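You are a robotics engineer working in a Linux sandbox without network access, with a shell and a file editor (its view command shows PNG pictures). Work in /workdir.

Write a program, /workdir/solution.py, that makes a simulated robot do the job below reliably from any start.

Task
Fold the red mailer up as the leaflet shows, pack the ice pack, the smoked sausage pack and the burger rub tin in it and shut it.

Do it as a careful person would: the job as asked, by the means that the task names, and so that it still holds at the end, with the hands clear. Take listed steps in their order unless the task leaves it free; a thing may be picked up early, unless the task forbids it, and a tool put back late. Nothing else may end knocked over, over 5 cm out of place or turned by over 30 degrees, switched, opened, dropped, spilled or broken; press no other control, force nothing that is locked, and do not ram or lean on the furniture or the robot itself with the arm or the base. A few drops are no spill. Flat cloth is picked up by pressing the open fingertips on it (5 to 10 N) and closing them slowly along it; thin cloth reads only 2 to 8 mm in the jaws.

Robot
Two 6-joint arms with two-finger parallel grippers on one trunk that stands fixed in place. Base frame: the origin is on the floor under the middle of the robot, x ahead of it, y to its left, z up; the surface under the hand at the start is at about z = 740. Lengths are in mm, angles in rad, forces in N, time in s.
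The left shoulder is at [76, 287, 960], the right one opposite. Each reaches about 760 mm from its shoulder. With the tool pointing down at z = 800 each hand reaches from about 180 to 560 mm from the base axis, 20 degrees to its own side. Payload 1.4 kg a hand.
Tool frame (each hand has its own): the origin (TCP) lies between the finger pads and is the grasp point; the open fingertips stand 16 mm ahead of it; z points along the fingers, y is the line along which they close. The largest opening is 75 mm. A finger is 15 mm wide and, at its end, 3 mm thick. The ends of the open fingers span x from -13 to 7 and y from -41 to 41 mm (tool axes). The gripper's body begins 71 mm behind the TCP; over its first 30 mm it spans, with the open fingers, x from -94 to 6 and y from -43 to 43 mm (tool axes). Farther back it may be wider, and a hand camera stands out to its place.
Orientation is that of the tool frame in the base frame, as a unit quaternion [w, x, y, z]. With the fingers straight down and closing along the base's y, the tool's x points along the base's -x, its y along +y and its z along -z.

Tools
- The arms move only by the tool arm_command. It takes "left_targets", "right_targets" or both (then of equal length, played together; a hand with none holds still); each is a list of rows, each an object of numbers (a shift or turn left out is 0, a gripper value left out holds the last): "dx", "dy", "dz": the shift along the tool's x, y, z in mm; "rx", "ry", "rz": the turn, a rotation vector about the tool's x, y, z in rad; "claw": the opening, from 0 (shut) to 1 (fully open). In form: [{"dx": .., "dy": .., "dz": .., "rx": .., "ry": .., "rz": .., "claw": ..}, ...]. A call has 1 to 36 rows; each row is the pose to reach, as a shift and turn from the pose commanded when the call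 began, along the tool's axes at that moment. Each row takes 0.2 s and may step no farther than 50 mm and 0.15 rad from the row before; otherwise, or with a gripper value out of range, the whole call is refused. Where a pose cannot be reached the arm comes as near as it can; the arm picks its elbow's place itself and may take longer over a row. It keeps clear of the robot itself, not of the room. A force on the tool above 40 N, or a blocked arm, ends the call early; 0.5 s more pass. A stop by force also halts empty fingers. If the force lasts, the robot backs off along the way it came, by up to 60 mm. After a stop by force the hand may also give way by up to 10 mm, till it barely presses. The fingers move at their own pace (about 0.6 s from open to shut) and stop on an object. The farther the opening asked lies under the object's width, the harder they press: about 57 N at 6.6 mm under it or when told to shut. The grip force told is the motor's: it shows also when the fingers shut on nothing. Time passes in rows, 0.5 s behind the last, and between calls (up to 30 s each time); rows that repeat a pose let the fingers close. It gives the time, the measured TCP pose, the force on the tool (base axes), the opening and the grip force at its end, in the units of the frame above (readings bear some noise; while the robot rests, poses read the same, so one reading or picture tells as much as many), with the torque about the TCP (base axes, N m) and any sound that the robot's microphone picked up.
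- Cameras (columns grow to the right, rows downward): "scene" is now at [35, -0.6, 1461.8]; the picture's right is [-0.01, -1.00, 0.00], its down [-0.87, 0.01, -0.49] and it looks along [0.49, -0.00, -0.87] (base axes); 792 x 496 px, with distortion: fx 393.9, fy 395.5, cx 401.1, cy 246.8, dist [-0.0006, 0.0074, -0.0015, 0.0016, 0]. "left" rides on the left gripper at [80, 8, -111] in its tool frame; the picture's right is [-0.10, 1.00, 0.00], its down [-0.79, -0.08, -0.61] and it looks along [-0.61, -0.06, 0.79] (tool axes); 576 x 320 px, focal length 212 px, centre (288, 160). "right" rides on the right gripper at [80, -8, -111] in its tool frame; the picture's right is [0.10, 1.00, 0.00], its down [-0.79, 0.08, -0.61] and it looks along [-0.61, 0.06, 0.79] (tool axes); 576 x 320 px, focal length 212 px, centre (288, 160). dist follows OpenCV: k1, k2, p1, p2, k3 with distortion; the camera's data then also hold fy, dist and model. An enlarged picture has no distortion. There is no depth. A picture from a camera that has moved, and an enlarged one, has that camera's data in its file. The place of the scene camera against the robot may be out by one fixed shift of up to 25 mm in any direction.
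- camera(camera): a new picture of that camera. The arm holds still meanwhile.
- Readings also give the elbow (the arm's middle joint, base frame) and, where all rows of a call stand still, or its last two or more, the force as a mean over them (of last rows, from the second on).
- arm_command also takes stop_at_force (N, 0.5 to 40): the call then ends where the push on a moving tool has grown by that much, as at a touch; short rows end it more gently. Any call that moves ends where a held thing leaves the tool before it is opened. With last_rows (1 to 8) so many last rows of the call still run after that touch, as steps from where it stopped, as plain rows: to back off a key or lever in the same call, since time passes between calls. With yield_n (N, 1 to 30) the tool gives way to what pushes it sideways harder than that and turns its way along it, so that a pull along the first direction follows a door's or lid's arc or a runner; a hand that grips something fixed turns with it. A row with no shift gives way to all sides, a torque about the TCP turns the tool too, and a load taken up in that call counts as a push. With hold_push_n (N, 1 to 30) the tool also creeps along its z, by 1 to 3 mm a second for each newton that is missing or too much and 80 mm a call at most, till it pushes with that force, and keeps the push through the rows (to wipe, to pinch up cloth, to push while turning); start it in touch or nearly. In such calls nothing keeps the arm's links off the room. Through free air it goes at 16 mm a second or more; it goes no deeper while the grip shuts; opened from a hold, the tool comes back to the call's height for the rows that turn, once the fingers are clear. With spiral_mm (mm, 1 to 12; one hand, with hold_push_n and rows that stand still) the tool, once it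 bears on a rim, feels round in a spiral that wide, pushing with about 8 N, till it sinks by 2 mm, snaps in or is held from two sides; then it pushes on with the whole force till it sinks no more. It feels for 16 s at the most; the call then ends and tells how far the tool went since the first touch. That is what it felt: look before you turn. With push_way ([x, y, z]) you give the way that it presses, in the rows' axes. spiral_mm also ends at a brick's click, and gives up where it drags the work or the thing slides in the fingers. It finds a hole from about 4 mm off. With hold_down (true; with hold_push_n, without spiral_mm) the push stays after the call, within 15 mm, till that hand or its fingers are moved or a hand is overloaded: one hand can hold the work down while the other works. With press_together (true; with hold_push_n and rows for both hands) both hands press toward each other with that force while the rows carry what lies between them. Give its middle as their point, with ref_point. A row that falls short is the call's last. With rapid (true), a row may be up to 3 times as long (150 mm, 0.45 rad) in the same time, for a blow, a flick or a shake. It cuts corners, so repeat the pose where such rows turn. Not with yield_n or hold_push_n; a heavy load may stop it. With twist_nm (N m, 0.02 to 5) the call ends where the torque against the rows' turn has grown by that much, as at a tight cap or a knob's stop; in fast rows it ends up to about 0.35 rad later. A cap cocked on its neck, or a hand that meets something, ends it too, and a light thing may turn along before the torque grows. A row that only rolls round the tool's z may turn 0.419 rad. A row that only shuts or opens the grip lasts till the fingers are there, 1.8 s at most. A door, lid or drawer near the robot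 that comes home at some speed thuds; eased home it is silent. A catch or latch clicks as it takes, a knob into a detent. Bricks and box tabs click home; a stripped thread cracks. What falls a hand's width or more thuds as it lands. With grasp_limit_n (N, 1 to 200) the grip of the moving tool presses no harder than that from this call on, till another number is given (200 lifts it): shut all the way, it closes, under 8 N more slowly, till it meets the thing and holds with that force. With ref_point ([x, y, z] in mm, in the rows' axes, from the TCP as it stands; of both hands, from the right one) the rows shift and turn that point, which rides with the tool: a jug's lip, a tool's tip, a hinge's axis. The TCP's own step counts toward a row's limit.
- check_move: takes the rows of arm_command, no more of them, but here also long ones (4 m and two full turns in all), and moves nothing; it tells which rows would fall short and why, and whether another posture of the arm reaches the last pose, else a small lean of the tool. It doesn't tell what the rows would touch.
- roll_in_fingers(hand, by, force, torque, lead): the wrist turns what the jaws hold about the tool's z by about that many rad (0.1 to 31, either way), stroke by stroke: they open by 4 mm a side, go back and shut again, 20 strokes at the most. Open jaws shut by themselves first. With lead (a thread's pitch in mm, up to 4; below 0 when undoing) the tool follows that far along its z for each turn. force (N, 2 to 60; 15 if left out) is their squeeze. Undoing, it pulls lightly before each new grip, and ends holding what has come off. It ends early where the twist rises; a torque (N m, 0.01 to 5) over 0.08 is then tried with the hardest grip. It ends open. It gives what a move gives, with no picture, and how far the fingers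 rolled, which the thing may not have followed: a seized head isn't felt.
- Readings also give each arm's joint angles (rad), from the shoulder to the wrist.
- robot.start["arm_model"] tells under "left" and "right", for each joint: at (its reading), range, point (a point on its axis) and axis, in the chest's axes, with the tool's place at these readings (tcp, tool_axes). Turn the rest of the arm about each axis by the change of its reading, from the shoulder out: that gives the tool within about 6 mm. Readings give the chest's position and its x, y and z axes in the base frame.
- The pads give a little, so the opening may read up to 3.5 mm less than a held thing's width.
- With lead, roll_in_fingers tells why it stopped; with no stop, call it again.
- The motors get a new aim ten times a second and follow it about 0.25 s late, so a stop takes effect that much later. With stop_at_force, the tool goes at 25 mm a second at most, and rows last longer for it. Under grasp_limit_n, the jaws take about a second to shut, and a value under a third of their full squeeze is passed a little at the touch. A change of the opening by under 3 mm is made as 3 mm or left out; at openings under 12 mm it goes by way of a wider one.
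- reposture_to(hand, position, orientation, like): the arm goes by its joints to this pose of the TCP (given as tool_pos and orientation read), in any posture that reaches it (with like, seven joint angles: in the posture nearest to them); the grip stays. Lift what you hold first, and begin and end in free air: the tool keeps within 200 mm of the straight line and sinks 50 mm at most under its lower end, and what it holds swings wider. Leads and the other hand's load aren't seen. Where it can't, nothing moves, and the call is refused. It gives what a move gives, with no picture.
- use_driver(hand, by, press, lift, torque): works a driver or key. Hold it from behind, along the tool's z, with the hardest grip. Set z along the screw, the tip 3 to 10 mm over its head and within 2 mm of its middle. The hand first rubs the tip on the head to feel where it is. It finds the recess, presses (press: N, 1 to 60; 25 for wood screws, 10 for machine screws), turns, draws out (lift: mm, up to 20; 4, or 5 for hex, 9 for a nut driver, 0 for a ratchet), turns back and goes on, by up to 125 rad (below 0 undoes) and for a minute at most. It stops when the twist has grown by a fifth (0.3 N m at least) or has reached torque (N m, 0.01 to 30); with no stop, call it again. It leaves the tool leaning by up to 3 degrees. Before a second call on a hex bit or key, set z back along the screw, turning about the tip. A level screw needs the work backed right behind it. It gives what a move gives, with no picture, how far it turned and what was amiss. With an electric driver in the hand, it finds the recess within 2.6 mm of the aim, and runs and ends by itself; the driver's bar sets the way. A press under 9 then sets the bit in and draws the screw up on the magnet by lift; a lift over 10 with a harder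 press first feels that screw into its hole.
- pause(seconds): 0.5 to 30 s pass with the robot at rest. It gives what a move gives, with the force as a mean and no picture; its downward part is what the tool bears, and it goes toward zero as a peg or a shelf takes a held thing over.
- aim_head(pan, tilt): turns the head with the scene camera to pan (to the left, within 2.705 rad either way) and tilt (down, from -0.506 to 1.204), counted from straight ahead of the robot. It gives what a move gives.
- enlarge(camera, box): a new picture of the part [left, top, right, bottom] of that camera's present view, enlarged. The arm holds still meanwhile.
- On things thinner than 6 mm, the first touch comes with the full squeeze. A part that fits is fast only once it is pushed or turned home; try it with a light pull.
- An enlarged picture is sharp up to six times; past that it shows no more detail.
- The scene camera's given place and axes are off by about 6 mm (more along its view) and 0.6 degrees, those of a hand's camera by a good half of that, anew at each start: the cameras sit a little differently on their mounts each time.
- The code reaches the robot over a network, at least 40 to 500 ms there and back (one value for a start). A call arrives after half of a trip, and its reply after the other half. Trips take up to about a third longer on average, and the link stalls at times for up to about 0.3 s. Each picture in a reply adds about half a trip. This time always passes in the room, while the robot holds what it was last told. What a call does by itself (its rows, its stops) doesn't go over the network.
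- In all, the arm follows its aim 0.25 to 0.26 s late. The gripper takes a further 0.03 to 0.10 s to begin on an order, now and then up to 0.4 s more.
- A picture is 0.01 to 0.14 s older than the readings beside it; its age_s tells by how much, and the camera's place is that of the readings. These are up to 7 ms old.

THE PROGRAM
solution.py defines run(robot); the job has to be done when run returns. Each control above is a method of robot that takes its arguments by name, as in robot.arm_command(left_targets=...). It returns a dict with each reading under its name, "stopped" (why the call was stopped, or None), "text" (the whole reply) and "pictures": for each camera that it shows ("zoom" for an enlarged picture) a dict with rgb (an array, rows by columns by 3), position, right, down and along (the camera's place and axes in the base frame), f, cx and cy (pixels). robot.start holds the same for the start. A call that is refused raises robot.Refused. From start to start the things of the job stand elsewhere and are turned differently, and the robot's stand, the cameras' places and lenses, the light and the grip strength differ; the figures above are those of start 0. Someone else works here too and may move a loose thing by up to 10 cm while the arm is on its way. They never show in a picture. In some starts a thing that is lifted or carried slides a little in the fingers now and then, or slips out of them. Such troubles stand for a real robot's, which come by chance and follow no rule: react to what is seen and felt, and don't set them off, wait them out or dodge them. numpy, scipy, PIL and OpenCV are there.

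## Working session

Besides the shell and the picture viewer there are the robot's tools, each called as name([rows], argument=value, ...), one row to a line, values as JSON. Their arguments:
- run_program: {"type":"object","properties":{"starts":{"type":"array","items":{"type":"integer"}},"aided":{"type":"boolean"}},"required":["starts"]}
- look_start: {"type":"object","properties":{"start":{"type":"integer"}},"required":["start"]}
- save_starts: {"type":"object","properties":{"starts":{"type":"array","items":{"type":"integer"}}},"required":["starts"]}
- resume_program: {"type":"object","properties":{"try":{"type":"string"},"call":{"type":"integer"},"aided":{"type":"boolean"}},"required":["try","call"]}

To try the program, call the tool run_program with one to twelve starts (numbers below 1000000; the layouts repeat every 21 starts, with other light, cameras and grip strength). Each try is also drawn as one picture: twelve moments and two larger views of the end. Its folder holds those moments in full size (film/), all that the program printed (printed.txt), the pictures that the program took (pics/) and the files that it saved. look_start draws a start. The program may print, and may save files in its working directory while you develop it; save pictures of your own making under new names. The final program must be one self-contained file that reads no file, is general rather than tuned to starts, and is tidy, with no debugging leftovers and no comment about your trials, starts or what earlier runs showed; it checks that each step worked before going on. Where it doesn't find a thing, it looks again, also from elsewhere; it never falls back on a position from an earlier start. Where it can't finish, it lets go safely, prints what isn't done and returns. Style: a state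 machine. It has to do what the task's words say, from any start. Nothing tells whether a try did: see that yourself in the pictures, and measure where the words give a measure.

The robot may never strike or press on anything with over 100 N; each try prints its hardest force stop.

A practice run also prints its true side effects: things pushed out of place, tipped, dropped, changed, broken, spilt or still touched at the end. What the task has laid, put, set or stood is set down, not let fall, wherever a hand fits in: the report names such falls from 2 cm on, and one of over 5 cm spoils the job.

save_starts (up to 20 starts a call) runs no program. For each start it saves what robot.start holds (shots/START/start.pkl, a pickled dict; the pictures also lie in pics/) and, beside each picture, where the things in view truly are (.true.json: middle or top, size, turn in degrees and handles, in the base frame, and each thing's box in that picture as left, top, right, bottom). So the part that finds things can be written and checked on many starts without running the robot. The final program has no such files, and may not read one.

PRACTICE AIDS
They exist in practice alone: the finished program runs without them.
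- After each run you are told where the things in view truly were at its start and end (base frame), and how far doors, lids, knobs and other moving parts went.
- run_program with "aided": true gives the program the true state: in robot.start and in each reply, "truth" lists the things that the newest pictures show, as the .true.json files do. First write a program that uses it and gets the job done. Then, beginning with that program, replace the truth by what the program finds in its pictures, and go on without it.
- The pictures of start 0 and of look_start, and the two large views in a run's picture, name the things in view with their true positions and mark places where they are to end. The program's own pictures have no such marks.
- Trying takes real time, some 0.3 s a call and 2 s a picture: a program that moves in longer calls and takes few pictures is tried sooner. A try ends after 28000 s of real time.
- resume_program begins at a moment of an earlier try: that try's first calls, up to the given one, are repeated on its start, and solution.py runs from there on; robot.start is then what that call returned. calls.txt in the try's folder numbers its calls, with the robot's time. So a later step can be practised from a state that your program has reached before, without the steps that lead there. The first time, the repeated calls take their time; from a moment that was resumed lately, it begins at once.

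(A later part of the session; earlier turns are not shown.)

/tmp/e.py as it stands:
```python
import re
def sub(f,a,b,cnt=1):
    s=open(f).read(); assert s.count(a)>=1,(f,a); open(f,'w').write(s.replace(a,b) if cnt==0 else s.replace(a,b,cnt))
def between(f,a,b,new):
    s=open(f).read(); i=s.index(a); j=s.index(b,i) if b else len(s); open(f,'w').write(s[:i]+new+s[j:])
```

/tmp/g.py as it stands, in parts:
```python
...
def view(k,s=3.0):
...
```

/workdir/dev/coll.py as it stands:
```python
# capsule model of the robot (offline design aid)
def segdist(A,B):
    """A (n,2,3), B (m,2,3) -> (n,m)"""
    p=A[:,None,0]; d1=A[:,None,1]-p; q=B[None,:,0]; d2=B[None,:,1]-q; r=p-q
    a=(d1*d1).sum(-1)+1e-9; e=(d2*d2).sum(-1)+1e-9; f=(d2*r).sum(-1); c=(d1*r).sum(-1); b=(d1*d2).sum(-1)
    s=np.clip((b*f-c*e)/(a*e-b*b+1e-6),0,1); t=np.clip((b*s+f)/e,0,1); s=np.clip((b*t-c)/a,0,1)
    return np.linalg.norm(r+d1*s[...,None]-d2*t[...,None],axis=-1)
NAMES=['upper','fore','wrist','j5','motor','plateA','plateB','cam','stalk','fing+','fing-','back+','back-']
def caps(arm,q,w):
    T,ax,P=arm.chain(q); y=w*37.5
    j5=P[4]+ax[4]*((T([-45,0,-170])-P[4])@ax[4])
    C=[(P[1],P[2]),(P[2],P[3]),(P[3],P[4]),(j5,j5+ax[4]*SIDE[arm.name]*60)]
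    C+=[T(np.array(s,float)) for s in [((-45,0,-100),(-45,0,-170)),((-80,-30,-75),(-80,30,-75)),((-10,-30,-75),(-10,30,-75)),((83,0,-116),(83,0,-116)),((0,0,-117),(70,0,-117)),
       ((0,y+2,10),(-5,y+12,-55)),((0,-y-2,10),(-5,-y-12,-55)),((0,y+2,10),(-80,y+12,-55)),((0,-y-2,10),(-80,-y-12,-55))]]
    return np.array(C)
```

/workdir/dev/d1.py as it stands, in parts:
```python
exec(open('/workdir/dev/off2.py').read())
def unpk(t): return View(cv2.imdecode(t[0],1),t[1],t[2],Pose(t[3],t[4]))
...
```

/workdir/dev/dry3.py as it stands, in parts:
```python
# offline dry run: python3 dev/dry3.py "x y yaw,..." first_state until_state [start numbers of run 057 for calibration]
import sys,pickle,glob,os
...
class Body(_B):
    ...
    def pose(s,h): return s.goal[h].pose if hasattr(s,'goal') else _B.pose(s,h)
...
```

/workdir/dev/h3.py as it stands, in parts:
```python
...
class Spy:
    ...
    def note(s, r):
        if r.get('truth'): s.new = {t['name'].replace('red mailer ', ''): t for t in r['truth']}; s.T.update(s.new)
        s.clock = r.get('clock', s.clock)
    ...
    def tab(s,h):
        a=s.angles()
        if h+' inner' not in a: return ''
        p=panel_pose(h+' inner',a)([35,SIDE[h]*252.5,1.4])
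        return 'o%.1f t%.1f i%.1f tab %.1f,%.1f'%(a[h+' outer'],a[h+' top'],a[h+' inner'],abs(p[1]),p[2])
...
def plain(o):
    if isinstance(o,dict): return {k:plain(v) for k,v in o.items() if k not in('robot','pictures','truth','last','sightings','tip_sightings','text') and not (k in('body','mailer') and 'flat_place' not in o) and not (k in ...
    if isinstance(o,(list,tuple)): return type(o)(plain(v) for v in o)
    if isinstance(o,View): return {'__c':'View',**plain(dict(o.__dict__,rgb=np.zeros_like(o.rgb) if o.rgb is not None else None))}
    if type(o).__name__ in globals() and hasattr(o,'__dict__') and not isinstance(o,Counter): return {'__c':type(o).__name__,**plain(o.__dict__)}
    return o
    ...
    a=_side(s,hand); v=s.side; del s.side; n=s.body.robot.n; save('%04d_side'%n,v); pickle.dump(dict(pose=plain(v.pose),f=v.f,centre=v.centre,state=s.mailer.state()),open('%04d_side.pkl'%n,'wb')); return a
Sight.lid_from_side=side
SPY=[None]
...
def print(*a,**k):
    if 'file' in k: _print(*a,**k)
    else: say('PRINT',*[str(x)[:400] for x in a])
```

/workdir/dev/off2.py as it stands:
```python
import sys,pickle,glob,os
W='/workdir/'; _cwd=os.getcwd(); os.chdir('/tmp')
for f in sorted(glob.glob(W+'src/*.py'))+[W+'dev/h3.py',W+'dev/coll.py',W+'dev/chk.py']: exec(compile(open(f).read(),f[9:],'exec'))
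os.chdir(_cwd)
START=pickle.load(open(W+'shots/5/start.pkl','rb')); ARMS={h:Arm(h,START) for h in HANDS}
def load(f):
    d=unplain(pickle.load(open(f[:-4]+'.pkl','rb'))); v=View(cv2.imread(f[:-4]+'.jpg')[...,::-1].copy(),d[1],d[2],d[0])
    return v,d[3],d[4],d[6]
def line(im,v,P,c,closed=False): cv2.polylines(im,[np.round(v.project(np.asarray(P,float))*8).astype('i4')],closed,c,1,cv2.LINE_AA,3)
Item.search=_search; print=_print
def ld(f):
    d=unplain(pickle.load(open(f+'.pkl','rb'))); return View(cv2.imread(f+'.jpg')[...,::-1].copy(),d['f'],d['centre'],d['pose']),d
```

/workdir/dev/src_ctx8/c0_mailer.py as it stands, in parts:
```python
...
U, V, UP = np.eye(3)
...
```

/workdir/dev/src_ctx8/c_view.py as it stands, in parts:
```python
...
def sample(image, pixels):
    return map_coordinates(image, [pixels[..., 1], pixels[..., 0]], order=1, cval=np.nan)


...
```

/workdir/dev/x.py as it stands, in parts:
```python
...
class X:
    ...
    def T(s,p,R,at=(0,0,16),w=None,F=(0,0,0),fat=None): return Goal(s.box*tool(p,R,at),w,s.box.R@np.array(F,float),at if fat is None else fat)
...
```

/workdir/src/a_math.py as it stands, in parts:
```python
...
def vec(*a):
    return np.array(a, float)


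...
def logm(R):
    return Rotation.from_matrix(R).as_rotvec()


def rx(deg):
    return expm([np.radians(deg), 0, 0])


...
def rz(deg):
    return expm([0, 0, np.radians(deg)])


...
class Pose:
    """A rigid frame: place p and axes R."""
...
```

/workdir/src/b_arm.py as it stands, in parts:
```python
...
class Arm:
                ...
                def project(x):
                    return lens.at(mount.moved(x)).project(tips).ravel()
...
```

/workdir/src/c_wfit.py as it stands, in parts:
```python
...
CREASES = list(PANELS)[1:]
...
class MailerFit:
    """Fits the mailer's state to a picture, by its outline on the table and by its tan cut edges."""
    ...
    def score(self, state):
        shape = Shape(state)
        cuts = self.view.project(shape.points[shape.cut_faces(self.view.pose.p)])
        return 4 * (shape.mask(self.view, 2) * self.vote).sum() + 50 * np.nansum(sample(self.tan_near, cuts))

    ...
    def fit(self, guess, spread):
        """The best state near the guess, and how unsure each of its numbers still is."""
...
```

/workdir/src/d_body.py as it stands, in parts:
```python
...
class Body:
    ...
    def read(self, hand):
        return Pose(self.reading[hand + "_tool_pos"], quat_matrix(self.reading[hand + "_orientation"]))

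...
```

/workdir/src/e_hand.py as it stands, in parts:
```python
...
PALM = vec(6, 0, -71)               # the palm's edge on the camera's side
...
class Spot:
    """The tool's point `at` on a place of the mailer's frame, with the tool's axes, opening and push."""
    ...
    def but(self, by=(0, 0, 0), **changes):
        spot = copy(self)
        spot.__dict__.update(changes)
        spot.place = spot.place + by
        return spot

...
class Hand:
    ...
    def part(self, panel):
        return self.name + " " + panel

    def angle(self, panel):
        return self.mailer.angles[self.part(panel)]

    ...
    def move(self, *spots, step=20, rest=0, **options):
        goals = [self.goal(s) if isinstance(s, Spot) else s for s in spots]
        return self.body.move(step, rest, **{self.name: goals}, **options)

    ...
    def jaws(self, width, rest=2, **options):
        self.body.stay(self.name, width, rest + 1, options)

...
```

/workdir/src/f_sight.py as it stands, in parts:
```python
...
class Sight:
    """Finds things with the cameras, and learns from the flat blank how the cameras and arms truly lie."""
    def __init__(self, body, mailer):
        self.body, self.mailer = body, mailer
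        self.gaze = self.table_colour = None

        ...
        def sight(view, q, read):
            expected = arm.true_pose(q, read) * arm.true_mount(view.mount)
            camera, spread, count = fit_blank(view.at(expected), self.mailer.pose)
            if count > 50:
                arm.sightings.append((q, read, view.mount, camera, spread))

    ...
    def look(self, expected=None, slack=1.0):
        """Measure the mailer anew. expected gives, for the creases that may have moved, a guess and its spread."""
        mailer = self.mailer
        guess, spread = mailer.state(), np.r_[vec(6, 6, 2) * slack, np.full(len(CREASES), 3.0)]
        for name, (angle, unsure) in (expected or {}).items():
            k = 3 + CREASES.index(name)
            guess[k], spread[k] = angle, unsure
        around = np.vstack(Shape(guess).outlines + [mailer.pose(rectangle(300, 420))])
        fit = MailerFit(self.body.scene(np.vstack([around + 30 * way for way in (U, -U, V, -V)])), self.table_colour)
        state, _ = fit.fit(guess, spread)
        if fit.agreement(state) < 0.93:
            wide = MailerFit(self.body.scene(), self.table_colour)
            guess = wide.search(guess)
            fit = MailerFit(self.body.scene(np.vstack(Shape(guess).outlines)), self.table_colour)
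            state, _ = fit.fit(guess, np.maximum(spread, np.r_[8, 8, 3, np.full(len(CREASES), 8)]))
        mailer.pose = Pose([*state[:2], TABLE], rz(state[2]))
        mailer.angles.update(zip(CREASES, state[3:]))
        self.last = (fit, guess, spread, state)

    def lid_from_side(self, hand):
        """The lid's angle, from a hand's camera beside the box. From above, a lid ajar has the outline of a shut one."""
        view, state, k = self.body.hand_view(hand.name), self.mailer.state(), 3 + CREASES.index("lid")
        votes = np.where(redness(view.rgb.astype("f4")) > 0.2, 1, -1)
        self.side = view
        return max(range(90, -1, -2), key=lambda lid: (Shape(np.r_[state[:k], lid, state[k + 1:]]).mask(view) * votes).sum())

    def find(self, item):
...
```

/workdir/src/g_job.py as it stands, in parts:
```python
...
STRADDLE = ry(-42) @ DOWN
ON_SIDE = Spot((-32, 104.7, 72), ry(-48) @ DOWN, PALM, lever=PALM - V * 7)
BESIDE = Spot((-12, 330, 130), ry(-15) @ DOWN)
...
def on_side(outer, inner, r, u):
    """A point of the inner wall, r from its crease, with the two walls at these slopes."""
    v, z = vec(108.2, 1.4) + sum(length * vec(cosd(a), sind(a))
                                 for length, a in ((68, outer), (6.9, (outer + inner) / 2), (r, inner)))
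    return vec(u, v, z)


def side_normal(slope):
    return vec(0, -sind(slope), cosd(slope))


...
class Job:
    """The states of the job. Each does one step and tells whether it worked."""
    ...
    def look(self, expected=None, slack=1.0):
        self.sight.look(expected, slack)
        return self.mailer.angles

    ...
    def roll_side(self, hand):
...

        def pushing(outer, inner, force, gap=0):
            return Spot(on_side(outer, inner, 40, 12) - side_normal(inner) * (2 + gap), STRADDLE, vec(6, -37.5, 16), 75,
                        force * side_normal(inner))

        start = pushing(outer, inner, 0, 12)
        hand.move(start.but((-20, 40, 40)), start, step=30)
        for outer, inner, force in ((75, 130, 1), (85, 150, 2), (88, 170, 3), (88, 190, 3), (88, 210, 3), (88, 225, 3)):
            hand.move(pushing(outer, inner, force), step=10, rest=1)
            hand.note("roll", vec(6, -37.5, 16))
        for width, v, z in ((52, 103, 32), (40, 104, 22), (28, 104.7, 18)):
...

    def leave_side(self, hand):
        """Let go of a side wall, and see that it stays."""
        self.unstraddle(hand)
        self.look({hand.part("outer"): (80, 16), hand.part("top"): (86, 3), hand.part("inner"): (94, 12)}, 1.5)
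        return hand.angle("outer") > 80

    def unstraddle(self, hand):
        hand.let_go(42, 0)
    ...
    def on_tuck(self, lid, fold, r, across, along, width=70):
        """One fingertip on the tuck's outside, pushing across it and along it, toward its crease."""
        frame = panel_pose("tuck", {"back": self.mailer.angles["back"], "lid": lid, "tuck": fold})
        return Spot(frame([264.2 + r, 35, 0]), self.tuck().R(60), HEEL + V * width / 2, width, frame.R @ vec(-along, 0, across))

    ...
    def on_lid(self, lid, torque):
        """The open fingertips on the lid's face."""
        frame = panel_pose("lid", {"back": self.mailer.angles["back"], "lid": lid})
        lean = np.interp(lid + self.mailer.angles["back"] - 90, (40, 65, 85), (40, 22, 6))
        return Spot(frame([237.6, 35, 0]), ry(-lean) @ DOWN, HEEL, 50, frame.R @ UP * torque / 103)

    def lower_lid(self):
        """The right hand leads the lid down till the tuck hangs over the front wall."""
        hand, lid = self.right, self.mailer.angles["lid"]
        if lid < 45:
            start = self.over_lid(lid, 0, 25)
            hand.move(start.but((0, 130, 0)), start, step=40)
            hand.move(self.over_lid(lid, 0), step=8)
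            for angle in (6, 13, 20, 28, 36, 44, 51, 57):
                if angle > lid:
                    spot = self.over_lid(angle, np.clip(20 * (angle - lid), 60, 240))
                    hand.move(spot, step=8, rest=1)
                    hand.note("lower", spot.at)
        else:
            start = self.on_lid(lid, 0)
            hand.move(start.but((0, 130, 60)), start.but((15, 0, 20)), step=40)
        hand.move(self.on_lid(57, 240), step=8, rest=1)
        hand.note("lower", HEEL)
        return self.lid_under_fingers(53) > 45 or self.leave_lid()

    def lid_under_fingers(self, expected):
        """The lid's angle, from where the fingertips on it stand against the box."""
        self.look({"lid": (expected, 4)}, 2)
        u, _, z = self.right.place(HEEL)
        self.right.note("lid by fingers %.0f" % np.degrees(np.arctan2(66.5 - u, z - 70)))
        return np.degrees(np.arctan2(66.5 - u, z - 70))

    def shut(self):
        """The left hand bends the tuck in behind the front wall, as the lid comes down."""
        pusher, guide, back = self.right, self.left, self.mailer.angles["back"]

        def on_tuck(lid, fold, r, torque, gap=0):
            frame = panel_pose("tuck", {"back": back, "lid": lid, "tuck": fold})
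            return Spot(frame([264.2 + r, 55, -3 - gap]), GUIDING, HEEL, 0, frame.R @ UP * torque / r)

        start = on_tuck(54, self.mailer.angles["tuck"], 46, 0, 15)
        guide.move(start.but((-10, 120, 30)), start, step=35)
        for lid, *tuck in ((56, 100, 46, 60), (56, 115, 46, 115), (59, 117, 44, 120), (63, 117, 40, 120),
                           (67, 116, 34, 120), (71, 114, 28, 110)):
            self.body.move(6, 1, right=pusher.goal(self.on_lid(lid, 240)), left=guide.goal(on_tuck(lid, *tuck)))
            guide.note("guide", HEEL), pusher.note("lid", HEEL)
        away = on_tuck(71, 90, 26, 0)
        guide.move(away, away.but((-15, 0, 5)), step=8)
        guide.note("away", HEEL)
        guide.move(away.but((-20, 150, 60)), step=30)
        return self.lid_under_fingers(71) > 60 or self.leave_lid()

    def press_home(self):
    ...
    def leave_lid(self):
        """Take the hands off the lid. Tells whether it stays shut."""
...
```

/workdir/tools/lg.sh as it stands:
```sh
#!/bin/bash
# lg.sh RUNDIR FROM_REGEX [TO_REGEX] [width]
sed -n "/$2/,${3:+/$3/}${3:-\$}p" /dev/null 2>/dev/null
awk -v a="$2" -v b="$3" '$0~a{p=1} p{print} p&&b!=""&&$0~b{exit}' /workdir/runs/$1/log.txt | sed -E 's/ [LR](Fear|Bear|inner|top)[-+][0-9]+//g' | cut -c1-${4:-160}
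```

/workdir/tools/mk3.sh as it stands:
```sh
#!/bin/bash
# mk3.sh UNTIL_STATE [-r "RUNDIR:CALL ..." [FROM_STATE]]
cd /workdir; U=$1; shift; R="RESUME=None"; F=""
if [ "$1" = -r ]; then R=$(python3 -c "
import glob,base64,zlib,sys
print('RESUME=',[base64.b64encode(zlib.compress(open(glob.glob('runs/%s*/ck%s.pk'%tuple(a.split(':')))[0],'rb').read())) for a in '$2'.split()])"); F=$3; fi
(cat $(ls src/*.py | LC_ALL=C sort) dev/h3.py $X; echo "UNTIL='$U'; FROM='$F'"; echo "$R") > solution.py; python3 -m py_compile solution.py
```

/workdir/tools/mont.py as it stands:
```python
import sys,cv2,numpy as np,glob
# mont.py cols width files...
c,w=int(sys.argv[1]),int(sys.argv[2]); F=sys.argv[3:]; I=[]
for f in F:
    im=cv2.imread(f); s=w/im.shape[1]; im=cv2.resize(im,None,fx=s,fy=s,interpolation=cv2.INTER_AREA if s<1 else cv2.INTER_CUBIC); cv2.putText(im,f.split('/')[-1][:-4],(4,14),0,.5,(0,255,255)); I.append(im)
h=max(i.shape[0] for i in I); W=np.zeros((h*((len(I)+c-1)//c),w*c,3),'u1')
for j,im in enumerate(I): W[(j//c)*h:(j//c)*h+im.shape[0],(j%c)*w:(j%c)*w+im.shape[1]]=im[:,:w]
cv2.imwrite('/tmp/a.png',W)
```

```bash
cd /workdir; tools/lg.sh 064_start2 "== release right" "== press_home" 150 | tail -n +9; ls runs/064_start2/*side.jpg; python3 tools/mont.py 3 500 runs/064_start2/*side.jpg runs/064_start1/*side.jpg $(ls runs/064_start2/*_scene.jpg | tail -9 | head -3)
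```

```text
869 r lower at -37,34,148 err 2,-1,3 F 2,0,1 w50/0 | lid=53
871 r lower at -18,35,128 err -2,-0,-1 F -1,1,2 w50/0 | @390,-7,1,3 t0
872 look d1.0,2.2,-0.0 ag1.00 | 
872 r lid by fingers 55 at -10,36,131 err -2,-0,-1 F -1,1,2 w50/0 | 
== lower_lid ok call 872 t920 cpu0
876 l guide at -67,55,97 err -0,0,-0 F 1,-1,2 w0/46 | lid=60 tuck=94
876 r lid at -27,36,123 err -4,1,-2 F 1,0,2 w50/0 | 
878 l guide at -55,55,93 err 1,0,0 F -5,1,2 w0/46 | tuck=102 @396,-7,1,1 t0 ice@396,-4,12,92 t0 smo@389,0,30,92 t0 bur@380,-4,48,92 t0
878 r lid at -27,36,123 err -4,1,-2 F 0,-1,1 w50/0 | 
880 l guide at -51,53,93 err 4,-2,5 F -3,-1,0 w0/46 | @399,-7,1,0 t0 ice@399,-4,12,91 t0 smo@392,0,30,91 t0 bur@383,-4,48,91 t0
880 r lid at -26,34,123 err -1,-1,3 F -0,1,2 w50/0 | 
882 l guide at -51,52,92 err 5,-3,8 F -3,2,4 w0/46 | lid=62
882 r lid at -23,30,120 err 6,-5,6 F 0,1,4 w50/0 | 
884 l guide at -51,51,91 err 7,-4,10 F -3,2,3 w0/46 | 
884 r lid at -17,29,118 err 15,-6,10 F 3,-2,4 w50/0 | 
886 l guide at -50,50,91 err 11,-5,12 F -3,3,2 w0/46 | 
886 r lid at -12,29,114 err 22,-6,13 F 0,0,5 w50/0 | 
888 l away at -87,56,88 err -0,1,-0 F 0,0,-3 w0/46 | lid=65 tuck=78
891 look d0.6,2.7,0.5 lid+4 ag1.00 | 
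891 r lid by fingers 67 at -21,31,112 err 13,-5,9 F 1,1,3 w50/0 | 
== shut ok call 891 t938 cpu0
893 r lid at -35,34,93 err -0,-1,-2 F 0,1,2 w50/0 | lid=76
895 r lid at -37,34,84 err -0,-1,-2 F -1,0,2 w50/0 | lid=82 tuck=74
897 r lid at -38,34,79 err -0,-1,2 F -2,1,3 w50/0 | lid=84 tuck=67
899 r lid at -38,34,76 err 0,-1,5 F -1,0,6 w50/0 | lid=86 tuck=63
901 r lid at -38,34,74 err 0,-1,5 F 3,-2,11 w50/0 | tuck=53
903 r lid at -38,35,73 err 0,-0,5 F 1,-1,19 w50/0 | tuck=47
905 r lid at -39,35,71 err -0,0,3 F -3,0,26 w50/0 | tuck=42
915 look d0.5,3.7,0.5 tuck+28 ag1.00 | lid=56 tuck=57
916 r side view 54 at -0,236,115 err -0,-0,0 F 0,-1,-1 w75/0 | 
== press_home FAILED call 918 t973 cpu1
runs/064_start2/0916_side.jpg
runs/064_start2/0967_side.jpg
runs/064_start2/1018_side.jpg
```

View /tmp/a.png

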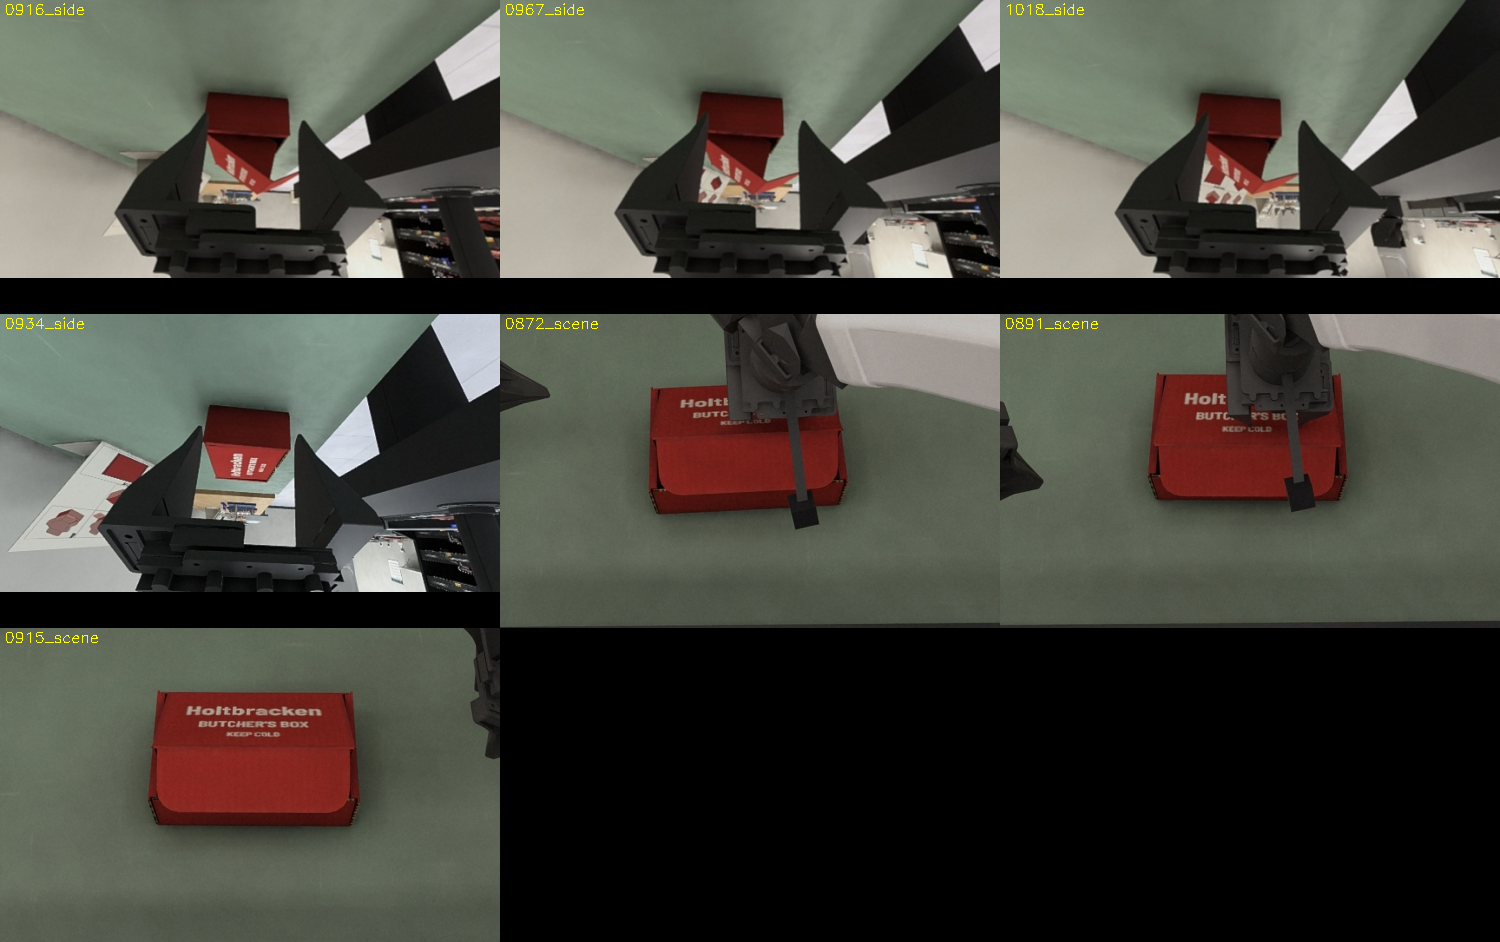

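```bash
cd /workdir
cat > /tmp/p.py <<'EOF'
exec(open('/tmp/e.py').read())
f='src/g_job.py'
sub(f,'(6, 13, 20, 28, 36, 44, 51, 57)','(6, 13, 20, 28, 36, 44, 52)')
sub(f,'self.on_lid(57, 240)','self.on_lid(50, 240)')
sub(f,'self.lid_under_fingers(53) > 45','self.lid_under_fingers(49) > 40')
sub(f,'start = on_tuck(54,','start = on_tuck(50,')
sub(f,'((56, 100, 46, 60), (56, 115, 46, 115), (59, 117, 44, 120),','((49, 100, 46, 60), (50, 117, 46, 115), (56, 118, 44, 120),')
EOF
python3 /tmp/p.py
cat > dev/x2.py <<'EOF'
def lock_side(self, hand):
    def press(force, roll=0.0, rest=2):
        hand.move(ON_SIDE.but(force=-UP * force, R=rx(roll) @ ON_SIDE.R, lever=PALM - V * 3), step=5, rest=rest)
        R=hand.mirror@self.mailer.pose.R.T@self.body.pose(hand.name).R@hand.mirror
        hand.note("press %d %d roll%.1f %s" % (force, roll, np.degrees(logm(R@ON_SIDE.R.T)[0]), self.body.robot.tab(hand.name)), PALM)
    clicks = self.body.clicks
    hand.move(ON_SIDE.but(UP * 10), step=8)
    press(8)
    hand.jaws(16, 3)
    hand.jaws(12.6, 3)
    press(8)
    for top in (9,11,13):
        press(10, top/2); press(10, top); press(20, top); press(30, top, 8)
        for roll in range(top-1,1,-1): press(30, roll, 5)
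        if self.body.clicks > clicks: break
    return True
Job.lock_side=lock_side
EOF
X=dev/x2.py tools/mk3.sh "hold_side right" -r "064_start14:470"
cat > /tmp/t.py <<'EOF'
exec(open('/workdir/dev/off2.py').read())
import glob,re
for dd in sorted(glob.glob('/workdir/runs/064_*')):
    ns=[int(l.split()[0]) for l in open(dd+'/log.txt') if 'by fingers' in l][1:2]
    for n in ns:
        v,d=ld(dd+'/%04d_scene'%n); fit=MailerFit(v,d['colour']); L,T=3+CREASES.index('lid'),3+CREASES.index('tuck'); out=[]
        for gt,st_ in ((90,14),(104,3),(76,3)):
            g,sp=d['guess'].copy(),d['spread'].copy(); g[L],sp[L],g[T],sp[T]=69,4,gt,st_
            st,_=fit.fit(g,sp); out.append('lid%.0f tuck%.0f sc%.0f'%(st[L],st[T],fit.score(st)))
        P=Pose([*st[:2],740],rz(st[2])); pts=P(np.array([(-66.5,y,69) for y in np.r_[-70:-15:2,15:70:2]]))
        tan=np.array([np.nanmean(sample(fit.tan,v.project(pts+P.R[:,0]*k))) for k in np.arange(-4,4.1,1)])
        print(dd[-7:],'true %.0f %.0f'%(d['true'][L],d['true'][T]),out,'tan %.3f'%tan.max())
EOF
python3 /tmp/t.py
```

```text
_start1 true 70 103 ['lid64 tuck90 sc45144', 'lid63 tuck104 sc46547', 'lid66 tuck75 sc45142'] tan 0.290
start10 true 70 103 ['lid69 tuck90 sc45428', 'lid69 tuck104 sc46848', 'lid68 tuck76 sc45412'] tan 0.263
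start11 true 68 104 ['lid70 tuck79 sc47761', 'lid69 tuck104 sc49085', 'lid68 tuck76 sc47735'] tan 0.257
start12 true 69 103 ['lid62 tuck90 sc50857', 'lid62 tuck104 sc52152', 'lid70 tuck76 sc50817'] tan 0.221
start15 true 71 103 ['lid70 tuck79 sc45509', 'lid69 tuck104 sc46928', 'lid68 tuck76 sc45437'] tan 0.292
start16 true 69 104 ['lid64 tuck90 sc46954', 'lid64 tuck104 sc48283', 'lid70 tuck76 sc46943'] tan 0.234
start17 true 69 104 ['lid64 tuck90 sc48056', 'lid63 tuck104 sc49443', 'lid67 tuck74 sc47969'] tan 0.271
_start2 true 66 78 ['lid70 tuck79 sc44743', 'lid69 tuck104 sc44825', 'lid68 tuck76 sc44736'] tan 0.008
_start3 true 69 104 ['lid69 tuck90 sc46622', 'lid69 tuck104 sc48088', 'lid69 tuck76 sc46662'] tan 0.284
_start5 true 69 104 ['lid70 tuck79 sc44530', 'lid69 tuck104 sc45887', 'lid68 tuck76 sc44537'] tan 0.267
_start9 true 72 103 ['lid63 tuck90 sc46396', 'lid64 tuck104 sc47863', 'lid67 tuck75 sc46388'] tan 0.280
```

resume_program(try="runs/064_start14", call=470, aided=true)

```text
start 14: the program ran to its end; ended at 571 s after 83 calls; force stops 0; side effects: order box left back ear is still touched; order box left front ear is still touched; picture: runs/065_start14/film.png
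truly, at the start (base frame, mm): red mailer middle [314.0, -102.0, 741.0], turned -95.0 degrees; ice pack middle [457.0, -376.0, 749.0], turned 85.0 degrees; red mailer inside top [318.0, -102.0, 743.0], turned -95.0 degrees; smoked sausage pack middle [297.0, 343.0, 749.0], turned 31.0 degrees; burger rub tin middle [332.0, -420.0, 749.0], turned 142.0 degrees; red mailer left front ear middle [227.0, 41.0, 741.0], turned to -0.0 degrees (shut 90.0, open 0.0); red mailer left outer wall middle [326.0, 40.0, 741.0], turned to 0.0 degrees (shut 90.0, open 0.0); red mailer right back ear middle [401.0, -245.0, 741.0], turned to 0.0 degrees (shut 90.0, open 0.0); red mailer right wall top middle [298.0, -281.0, 741.0], turned to 0.0 degrees (shut 90.0, open 0.0); red mailer right inner wall middle [295.0, -318.0, 741.0], turned to 0.0 degrees (shut 90.0, open 0.0); red mailer left wall top middle [330.0, 77.0, 741.0], turned to 0.0 degrees (shut 90.0, open 0.0); red mailer right outer wall middle [301.0, -244.0, 741.0], turned to 0.0 degrees (shut 90.0, open 0.0); red mailer left inner wall middle [333.0, 114.0, 741.0], turned to 0.0 degrees (shut 90.0, open 0.0); red mailer front wall middle [214.0, -93.0, 741.0], turned to 0.0 degrees (shut 90.0, open 0.0); red mailer right lid wing middle [503.0, -242.0, 741.0], turned to 0.0 degrees (shut 90.0, open 0.0); red mailer left back ear middle [425.0, 24.0, 741.0], turned to 0.0 degrees (shut 90.0, open 0.0)
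truly, at the end (base frame, mm): red mailer middle [389.0, -1.0, 742.0], turned -86.0 degrees; ice pack middle [477.0, -400.0, 749.0], turned 166.0 degrees; red mailer inside top [393.0, -1.0, 743.0], turned -86.0 degrees; smoked sausage pack middle [393.0, 377.0, 749.0], turned 13.0 degrees; burger rub tin middle [332.0, -420.0, 749.0], turned 142.0 degrees; red mailer left back ear middle [419.0, 107.0, 775.0], turned to 88.4 degrees (shut 90.0, open 0.0); red mailer left outer wall middle [379.0, 141.0, 742.0], turned to 0.6 degrees (shut 90.0, open 0.0); red mailer left front ear middle [344.0, 102.0, 776.0], turned to 88.1 degrees (shut 90.0, open 0.0); red mailer left wall top middle [377.0, 178.0, 742.0], turned to -0.4 degrees (shut 90.0, open 0.0); red mailer left inner wall middle [375.0, 213.0, 754.0], turned to 20.6 degrees (shut 90.0, open 0.0); red mailer back wall middle [456.0, 3.0, 776.0], turned to 88.3 degrees (shut 90.0, open 0.0); red mailer left lid wing middle [452.0, 126.0, 875.0], turned to 0.1 degrees (shut 90.0, open 0.0); red mailer front wall middle [320.0, -6.0, 775.0], turned to 87.1 degrees (shut 90.0, open 0.0); red mailer lid middle [460.0, 3.0, 874.0], turned to -1.0 degrees (shut 90.0, open 0.0); red mailer right inner wall middle [395.0, -103.0, 776.0], turned to 89.2 degrees (shut 90.0, open 0.0); red mailer right back ear middle [433.0, -104.0, 775.0], turned to 89.6 degrees (shut 90.0, open 0.0)
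truly, parts that move: red mailer left front ear turns from 90 (shut) to 0 (open) degrees: -0 at the start, -0 to 166 on the way, 88.1 at the end; red mailer left outer wall turns from 90 (shut) to 0 (open) degrees: 0 at the start, 0 to 1.2 on the way, 0.6 at the end; red mailer right back ear turns from 90 (shut) to 0 (open) degrees: 0 at the start, 0 to 149.7 on the way, 89.6 at the end; red mailer right wall top turns from 90 (shut) to 0 (open) degrees: 0 at the start, -1.1 to 91.2 on the way, 90.2 at the end; red mailer right inner wall turns from 90 (shut) to 0 (open) degrees: 0 at the start, 0 to 139.3 on the way, 89.2 at the end; red mailer left wall top turns from 90 (shut) to 0 (open) degrees: 0 at the start, -0.4 to 1.8 on the way, -0.4 at the end; red mailer right outer wall turns from 90 (shut) to 0 (open) degrees: 0 at the start, 0 to 90.5 on the way, 89.6 at the end; red mailer left inner wall turns from 90 (shut) to 0 (open) degrees: 0 at the start, 0 to 44.4 on the way, 20.6 at the end
```

```bash
cd /workdir; cut -c1-130 runs/065_start14/log.txt | head -50
```

```text
474 r press 8 0 roll-0.8 o90.1 t42.0 i123.7 tab 86.4,7.2 at -31,102,79 err 1,-3,7 F -3,1,13 w21/1 | Rtop=42 Rinner=124
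  STOP 475  1 (right hand): LEFT
484 r press 8 0 roll-0.7 o90.4 t53.3 i122.0 tab 97.0,4.3 at -30,104,79 err 2,-1,7 F -3,1,12 w13/2 | Rtop=53 Rinner=122 @385,0,1,3 
486 r press 10 4 roll2.8 o90.4 t56.4 i121.4 tab 99.8,3.8 at -30,102,78 err 2,-3,6 F -2,2,13 w13/2 | Rtop=56
488 r press 10 9 roll7.2 o90.4 t59.8 i119.8 tab 101.7,3.4 at -30,100,78 err 2,-5,6 F -2,1,12 w14/7 | Rtop=60 Rinner=120
490 r press 20 9 roll7.4 o90.4 t61.7 i118.0 tab 101.7,3.2 at -32,100,76 err 0,-5,4 F -2,2,23 w14/8 | Rtop=62 Rinner=118
492 r press 30 9 roll7.7 o90.3 t65.0 i114.8 tab 101.7,2.9 at -35,102,70 err -3,-3,-2 F -0,-0,27 w14/6 | Rtop=65 Rinner=115
494 r press 30 8 roll7.7 o90.3 t66.0 i113.9 tab 101.8,2.8 at -35,102,70 err -3,-2,-2 F -1,-1,26 w14/6 | 
496 r press 30 7 roll6.9 o90.2 t67.2 i112.7 tab 101.7,2.7 at -35,103,70 err -3,-2,-2 F 1,-0,26 w13/4 | Rtop=67 Rinner=113
498 r press 30 6 roll6.6 o90.0 t68.5 i111.5 tab 101.8,2.5 at -35,103,70 err -3,-2,-2 F 1,-1,25 w13/4 | 
  STOP 500  3 (right hand): LEFT
506 r press 30 5 roll4.3 o89.9 t69.3 i109.5 tab 100.3,2.5 at -33,103,69 err -1,-2,-3 F 1,-1,26 w13/1 | Rtop=69 Rinner=110 @388,0,2
508 r press 30 4 roll4.0 o89.9 t69.3 i109.5 tab 100.3,2.5 at -33,103,70 err -1,-2,-2 F 1,-2,25 w12/1 | 
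510 r press 30 3 roll3.2 o89.9 t69.6 i109.2 tab 100.3,2.4 at -33,103,70 err -1,-2,-2 F 2,-2,25 w12/0 | 
512 r press 30 2 roll2.8 o89.8 t69.7 i109.1 tab 100.3,2.4 at -33,103,70 err -1,-2,-2 F 2,-4,25 w12/0 | 
514 r press 10 5 roll3.1 o89.9 t69.2 i109.5 tab 100.2,2.5 at -28,100,77 err 4,-5,5 F -1,2,10 w12/0 | 
516 r press 10 11 roll7.6 o90.4 t69.9 i110.1 tab 101.7,2.3 at -28,97,77 err 4,-7,5 F -2,2,10 w14/8 | 
518 r press 20 11 roll7.7 o90.4 t72.5 i107.6 tab 101.7,2.0 at -29,99,75 err 3,-6,3 F -1,-1,20 w14/7 | Rtop=72 Rinner=108
  TEXT 520 heard: click, click
520 r press 30 11 roll8.1 o90.4 t79.7 i100.6 tab 101.8,1.2 at -33,100,68 err -1,-5,-4 F 0,-1,25 w14/8 | Rtop=80 Rinner=101
522 r press 30 10 roll8.0 o90.4 t79.7 i100.6 tab 101.8,1.2 at -33,100,68 err -1,-5,-4 F -1,-3,25 w14/7 | 
524 r press 30 9 roll7.4 o90.3 t80.3 i100.0 tab 101.8,1.1 at -33,101,68 err -1,-4,-4 F 1,-3,25 w13/4 | 
526 r press 30 8 roll7.1 o90.3 t80.5 i99.8 tab 101.8,1.1 at -32,100,69 err 0,-4,-3 F 1,-4,26 w13/4 | 
  STOP 528  4 (right hand): LEFT
534 r press 30 7 roll5.4 o89.7 t84.2 i96.2 tab 101.8,0.7 at -33,101,68 err -1,-3,-4 F -1,-0,25 w13/1 | Rtop=84 Rinner=96
536 r press 30 6 roll5.3 o89.6 t85.4 i95.0 tab 101.8,0.6 at -33,101,68 err -1,-4,-4 F 0,-3,24 w12/0 | 
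538 r press 30 5 roll4.6 o89.6 t88.8 i91.5 tab 101.7,0.2 at -33,102,68 err -1,-3,-4 F 1,-3,23 w12/0 | Rtop=89 Rinner=92
540 r press 30 4 roll4.1 o89.6 t89.5 i90.8 tab 101.7,0.1 at -33,101,68 err -1,-3,-4 F -0,-4,24 w12/0 | 
542 r press 30 3 roll2.8 o89.6 t90.7 i89.7 tab 101.8,-0.0 at -32,102,68 err -0,-3,-4 F -0,-4,23 w12/0 | Rtop=91 Rinner=90
544 r press 30 2 roll2.1 o89.6 t91.1 i89.2 tab 101.7,-0.1 at -33,101,69 err -1,-3,-3 F 1,-5,24 w12/0 | back=88
== lock_side right ok call 544 t563 cpu0
553 look d0.2,-0.5,-0.3 Ltop+4 Linner-4 RFear+8 RBear-6 Rtop-4 Rinner+11 ag1.00 | front=87
== leave_side right ok call 553 t571 cpu0
```

```bash
cd /workdir; cat > /tmp/p.py <<'EOF'
exec(open('/tmp/e.py').read())
f='src/g_job.py'
between(f,'    def lock_side(self, hand):','    def leave_side','''    def lock_side(self, hand):
        """The palm presses the wall's top down till its tabs click. Rolled a little, the loosely shut hand keeps
        the tabs over their slots and leaves the top room to widen."""
        def pressing(force, roll):
            return ON_SIDE.but(force=-UP * force, R=rx(roll) @ ON_SIDE.R)

        clicks = self.body.clicks
        hand.move(ON_SIDE.but(UP * 10), step=8)
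        hand.move(pressing(8, 0), step=5, rest=2)
        hand.jaws(16, 3)
        hand.jaws(12.6, 3)
        for roll in (10, 11, 9, 12, 10, 13, 8, 11, 10):
            hand.move(pressing(10, 3), pressing(10, roll), pressing(30, roll), step=4, rest=14)
            hand.note("press %d %s" % (roll, self.body.robot.tab(hand.name)), PALM)
            hand.move(pressing(30, 2), step=0.6, rest=5)
            hand.note("open " + self.body.robot.tab(hand.name), PALM)
            if self.body.clicks > clicks:
                break
        return True

''')
sub(f,'lever=PALM - V * 7)','lever=PALM - V * 3)')
sub(f,'''        return self.lid_under_fingers(71) > 60 or self.leave_lid()
''','''        return self.lid_under_fingers(71) > 60 and self.sight.front_edge_shows() or self.leave_lid()
''')
# second roll of a wall that has been rolled before
sub(f,'''        def pushing(outer, inner, force, gap=0):
            return Spot(on_side(outer, inner, 40, 12) - side_normal(inner) * (2 + gap), STRADDLE, vec(6, -37.5, 16), 75,
                        force * side_normal(inner))

        start = pushing(outer, inner, 0, 12)
        hand.move(start.but((-20, 40, 40)), start, step=30)
        for outer, inner, force in ((75, 130, 1), (85, 150, 2), (88, 170, 3), (88, 190, 3), (88, 210, 3), (88, 225, 3)):
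            hand.move(pushing(outer, inner, force), step=10, rest=1)
''','''        def pushing(outer, inner, r, force, gap=0):
            return Spot(on_side(outer, inner, r, 12) - side_normal(inner) * (2 + gap), STRADDLE, vec(6, -37.5, 16), 75,
                        force * side_normal(inner))

        if inner < 135:
            stages = [(75, 130, 40, 1), (85, 150, 40, 2), (88, 170, 40, 3), (88, 190, 40, 3), (88, 210, 40, 3)]
        else:
            stages = [(outer, 172, 54, 2), (60, 182, 54, 4), (68, 192, 52, 4), (77, 202, 48, 4), (86, 213, 44, 3)]
        start = pushing(outer, inner, stages[0][2], 0, 12)
        hand.move(start.but((-20, 40, 40)), start, step=30)
        for stage in stages + [(88, 225, 40, 3)]:
            hand.move(pushing(*stage), step=10, rest=1)
''')
sub(f,'''        return hand.angle("outer") > 80

    def unstraddle''','''        if hand.angle("outer") > 80:
            return True
        self.look({hand.part("outer"): (52, 8), hand.part("top"): (42, 4), hand.part("inner"): (74, 8)})
        return False

    def unstraddle''')
f='src/f_sight.py'
sub(f,'''        self.last = (fit, guess, spread, state)
''','''        self.last = (fit, guess, spread, state)
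        self.fit = fit

    def front_edge_shows(self):
        """Whether the last look showed the front wall's cut edge, which a tuck that hangs outside hides."""
        edge = np.array([(-66.5, side * v, 69) for side in (1, -1) for v in range(15, 70, 2)])
        lines = [self.fit.view.project(self.mailer.pose(edge + U * shift)) for shift in range(-4, 5)]
        return max(np.nanmean(sample(self.fit.tan, line)) for line in lines) > 0.1
''')
sub(f,'self.gaze = self.table_colour = None','self.gaze = self.table_colour = self.fit = None')
sub('dev/h3.py',"'truth','last',","'truth','last','fit',")
sub('dev/dry3.py','Sight.lid_from_side=','Sight.front_edge_shows=lambda s:True; Sight.lid_from_side=')
EOF
python3 /tmp/p.py; tools/mk3.sh "hold_side right" -r "064_start14:583" "leave_side right"; cat > dev/x2.py <<'EOF'
_un=Job.unstraddle
def un(s,h):
    if s.body.robot.n>590: _un(s,h)
Job.unstraddle=un
EOF
X=dev/x2.py tools/mk3.sh "hold_side right" -r "064_start14:583" "leave_side right"
```

```text
(no output)
```

resume_program(try="runs/064_start14", call=583, aided=true)

```text
start 14: the program ran to its end; ended at 924 s after 150 calls; force stops 0; side effects: order box left back ear is still touched; order box left front ear is still touched; picture: runs/066_start14/film.png
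truly, at the start (base frame, mm): red mailer middle [314.0, -102.0, 741.0], turned -95.0 degrees; ice pack middle [457.0, -376.0, 749.0], turned 85.0 degrees; red mailer inside top [318.0, -102.0, 743.0], turned -95.0 degrees; smoked sausage pack middle [297.0, 343.0, 749.0], turned 31.0 degrees; burger rub tin middle [332.0, -420.0, 749.0], turned 142.0 degrees; red mailer left front ear middle [227.0, 41.0, 741.0], turned to -0.0 degrees (shut 90.0, open 0.0); red mailer left outer wall middle [326.0, 40.0, 741.0], turned to 0.0 degrees (shut 90.0, open 0.0); red mailer right back ear middle [401.0, -245.0, 741.0], turned to 0.0 degrees (shut 90.0, open 0.0); red mailer right wall top middle [298.0, -281.0, 741.0], turned to 0.0 degrees (shut 90.0, open 0.0); red mailer right inner wall middle [295.0, -318.0, 741.0], turned to 0.0 degrees (shut 90.0, open 0.0); red mailer left wall top middle [330.0, 77.0, 741.0], turned to 0.0 degrees (shut 90.0, open 0.0); red mailer right outer wall middle [301.0, -244.0, 741.0], turned to 0.0 degrees (shut 90.0, open 0.0); red mailer left inner wall middle [333.0, 114.0, 741.0], turned to 0.0 degrees (shut 90.0, open 0.0); red mailer front wall middle [214.0, -93.0, 741.0], turned to 0.0 degrees (shut 90.0, open 0.0); red mailer right lid wing middle [503.0, -242.0, 741.0], turned to 0.0 degrees (shut 90.0, open 0.0); red mailer left back ear middle [425.0, 24.0, 741.0], turned to 0.0 degrees (shut 90.0, open 0.0)
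truly, at the end (base frame, mm): red mailer middle [403.0, 0.0, 741.0], turned -80.0 degrees; ice pack middle [477.0, -400.0, 749.0], turned 166.0 degrees; red mailer inside top [407.0, 1.0, 743.0], turned -80.0 degrees; smoked sausage pack middle [393.0, 377.0, 749.0], turned 13.0 degrees; burger rub tin middle [332.0, -420.0, 749.0], turned 142.0 degrees; red mailer left back ear middle [421.0, 114.0, 776.0], turned to 83.5 degrees (shut 90.0, open 0.0); red mailer left outer wall middle [377.0, 141.0, 742.0], turned to 0.2 degrees (shut 90.0, open 0.0); red mailer left front ear middle [348.0, 102.0, 773.0], turned to 81.4 degrees (shut 90.0, open 0.0); red mailer left wall top middle [370.0, 177.0, 742.0], turned to -0.4 degrees (shut 90.0, open 0.0); red mailer left inner wall middle [364.0, 212.0, 753.0], turned to 20.6 degrees (shut 90.0, open 0.0); red mailer back wall middle [470.0, 13.0, 776.0], turned to 86.5 degrees (shut 90.0, open 0.0); red mailer left lid wing middle [455.0, 135.0, 875.0], turned to 0.1 degrees (shut 90.0, open 0.0); red mailer front wall middle [338.0, -11.0, 775.0], turned to 91.7 degrees (shut 90.0, open 0.0); red mailer lid middle [477.0, 14.0, 874.0], turned to -1.1 degrees (shut 90.0, open 0.0); red mailer right wall top middle [432.0, -158.0, 789.0], turned to 41.9 degrees (shut 90.0, open 0.0); red mailer right inner wall middle [426.0, -127.0, 805.0], turned to 76.0 degrees (shut 90.0, open 0.0)
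truly, parts that move: red mailer left front ear turns from 90 (shut) to 0 (open) degrees: -0 at the start, -0 to 89.8 on the way, 81.4 at the end; red mailer left outer wall turns from 90 (shut) to 0 (open) degrees: 0 at the start, 0 to 0.7 on the way, 0.2 at the end; red mailer right back ear turns from 90 (shut) to 0 (open) degrees: 0 at the start, 0 to 0 on the way, 0 at the end; red mailer right wall top turns from 90 (shut) to 0 (open) degrees: 0 at the start, 0 to 72.6 on the way, 41.9 at the end; red mailer right inner wall turns from 90 (shut) to 0 (open) degrees: 0 at the start, 0 to 131.8 on the way, 76 at the end; red mailer left wall top turns from 90 (shut) to 0 (open) degrees: 0 at the start, -0.4 to 0 on the way, -0.4 at the end; red mailer right outer wall turns from 90 (shut) to 0 (open) degrees: 0 at the start, 0 to 90.5 on the way, 40.4 at the end; red mailer left inner wall turns from 90 (shut) to 0 (open) degrees: 0 at the start, 0 to 20.6 on the way, 20.6 at the end
```

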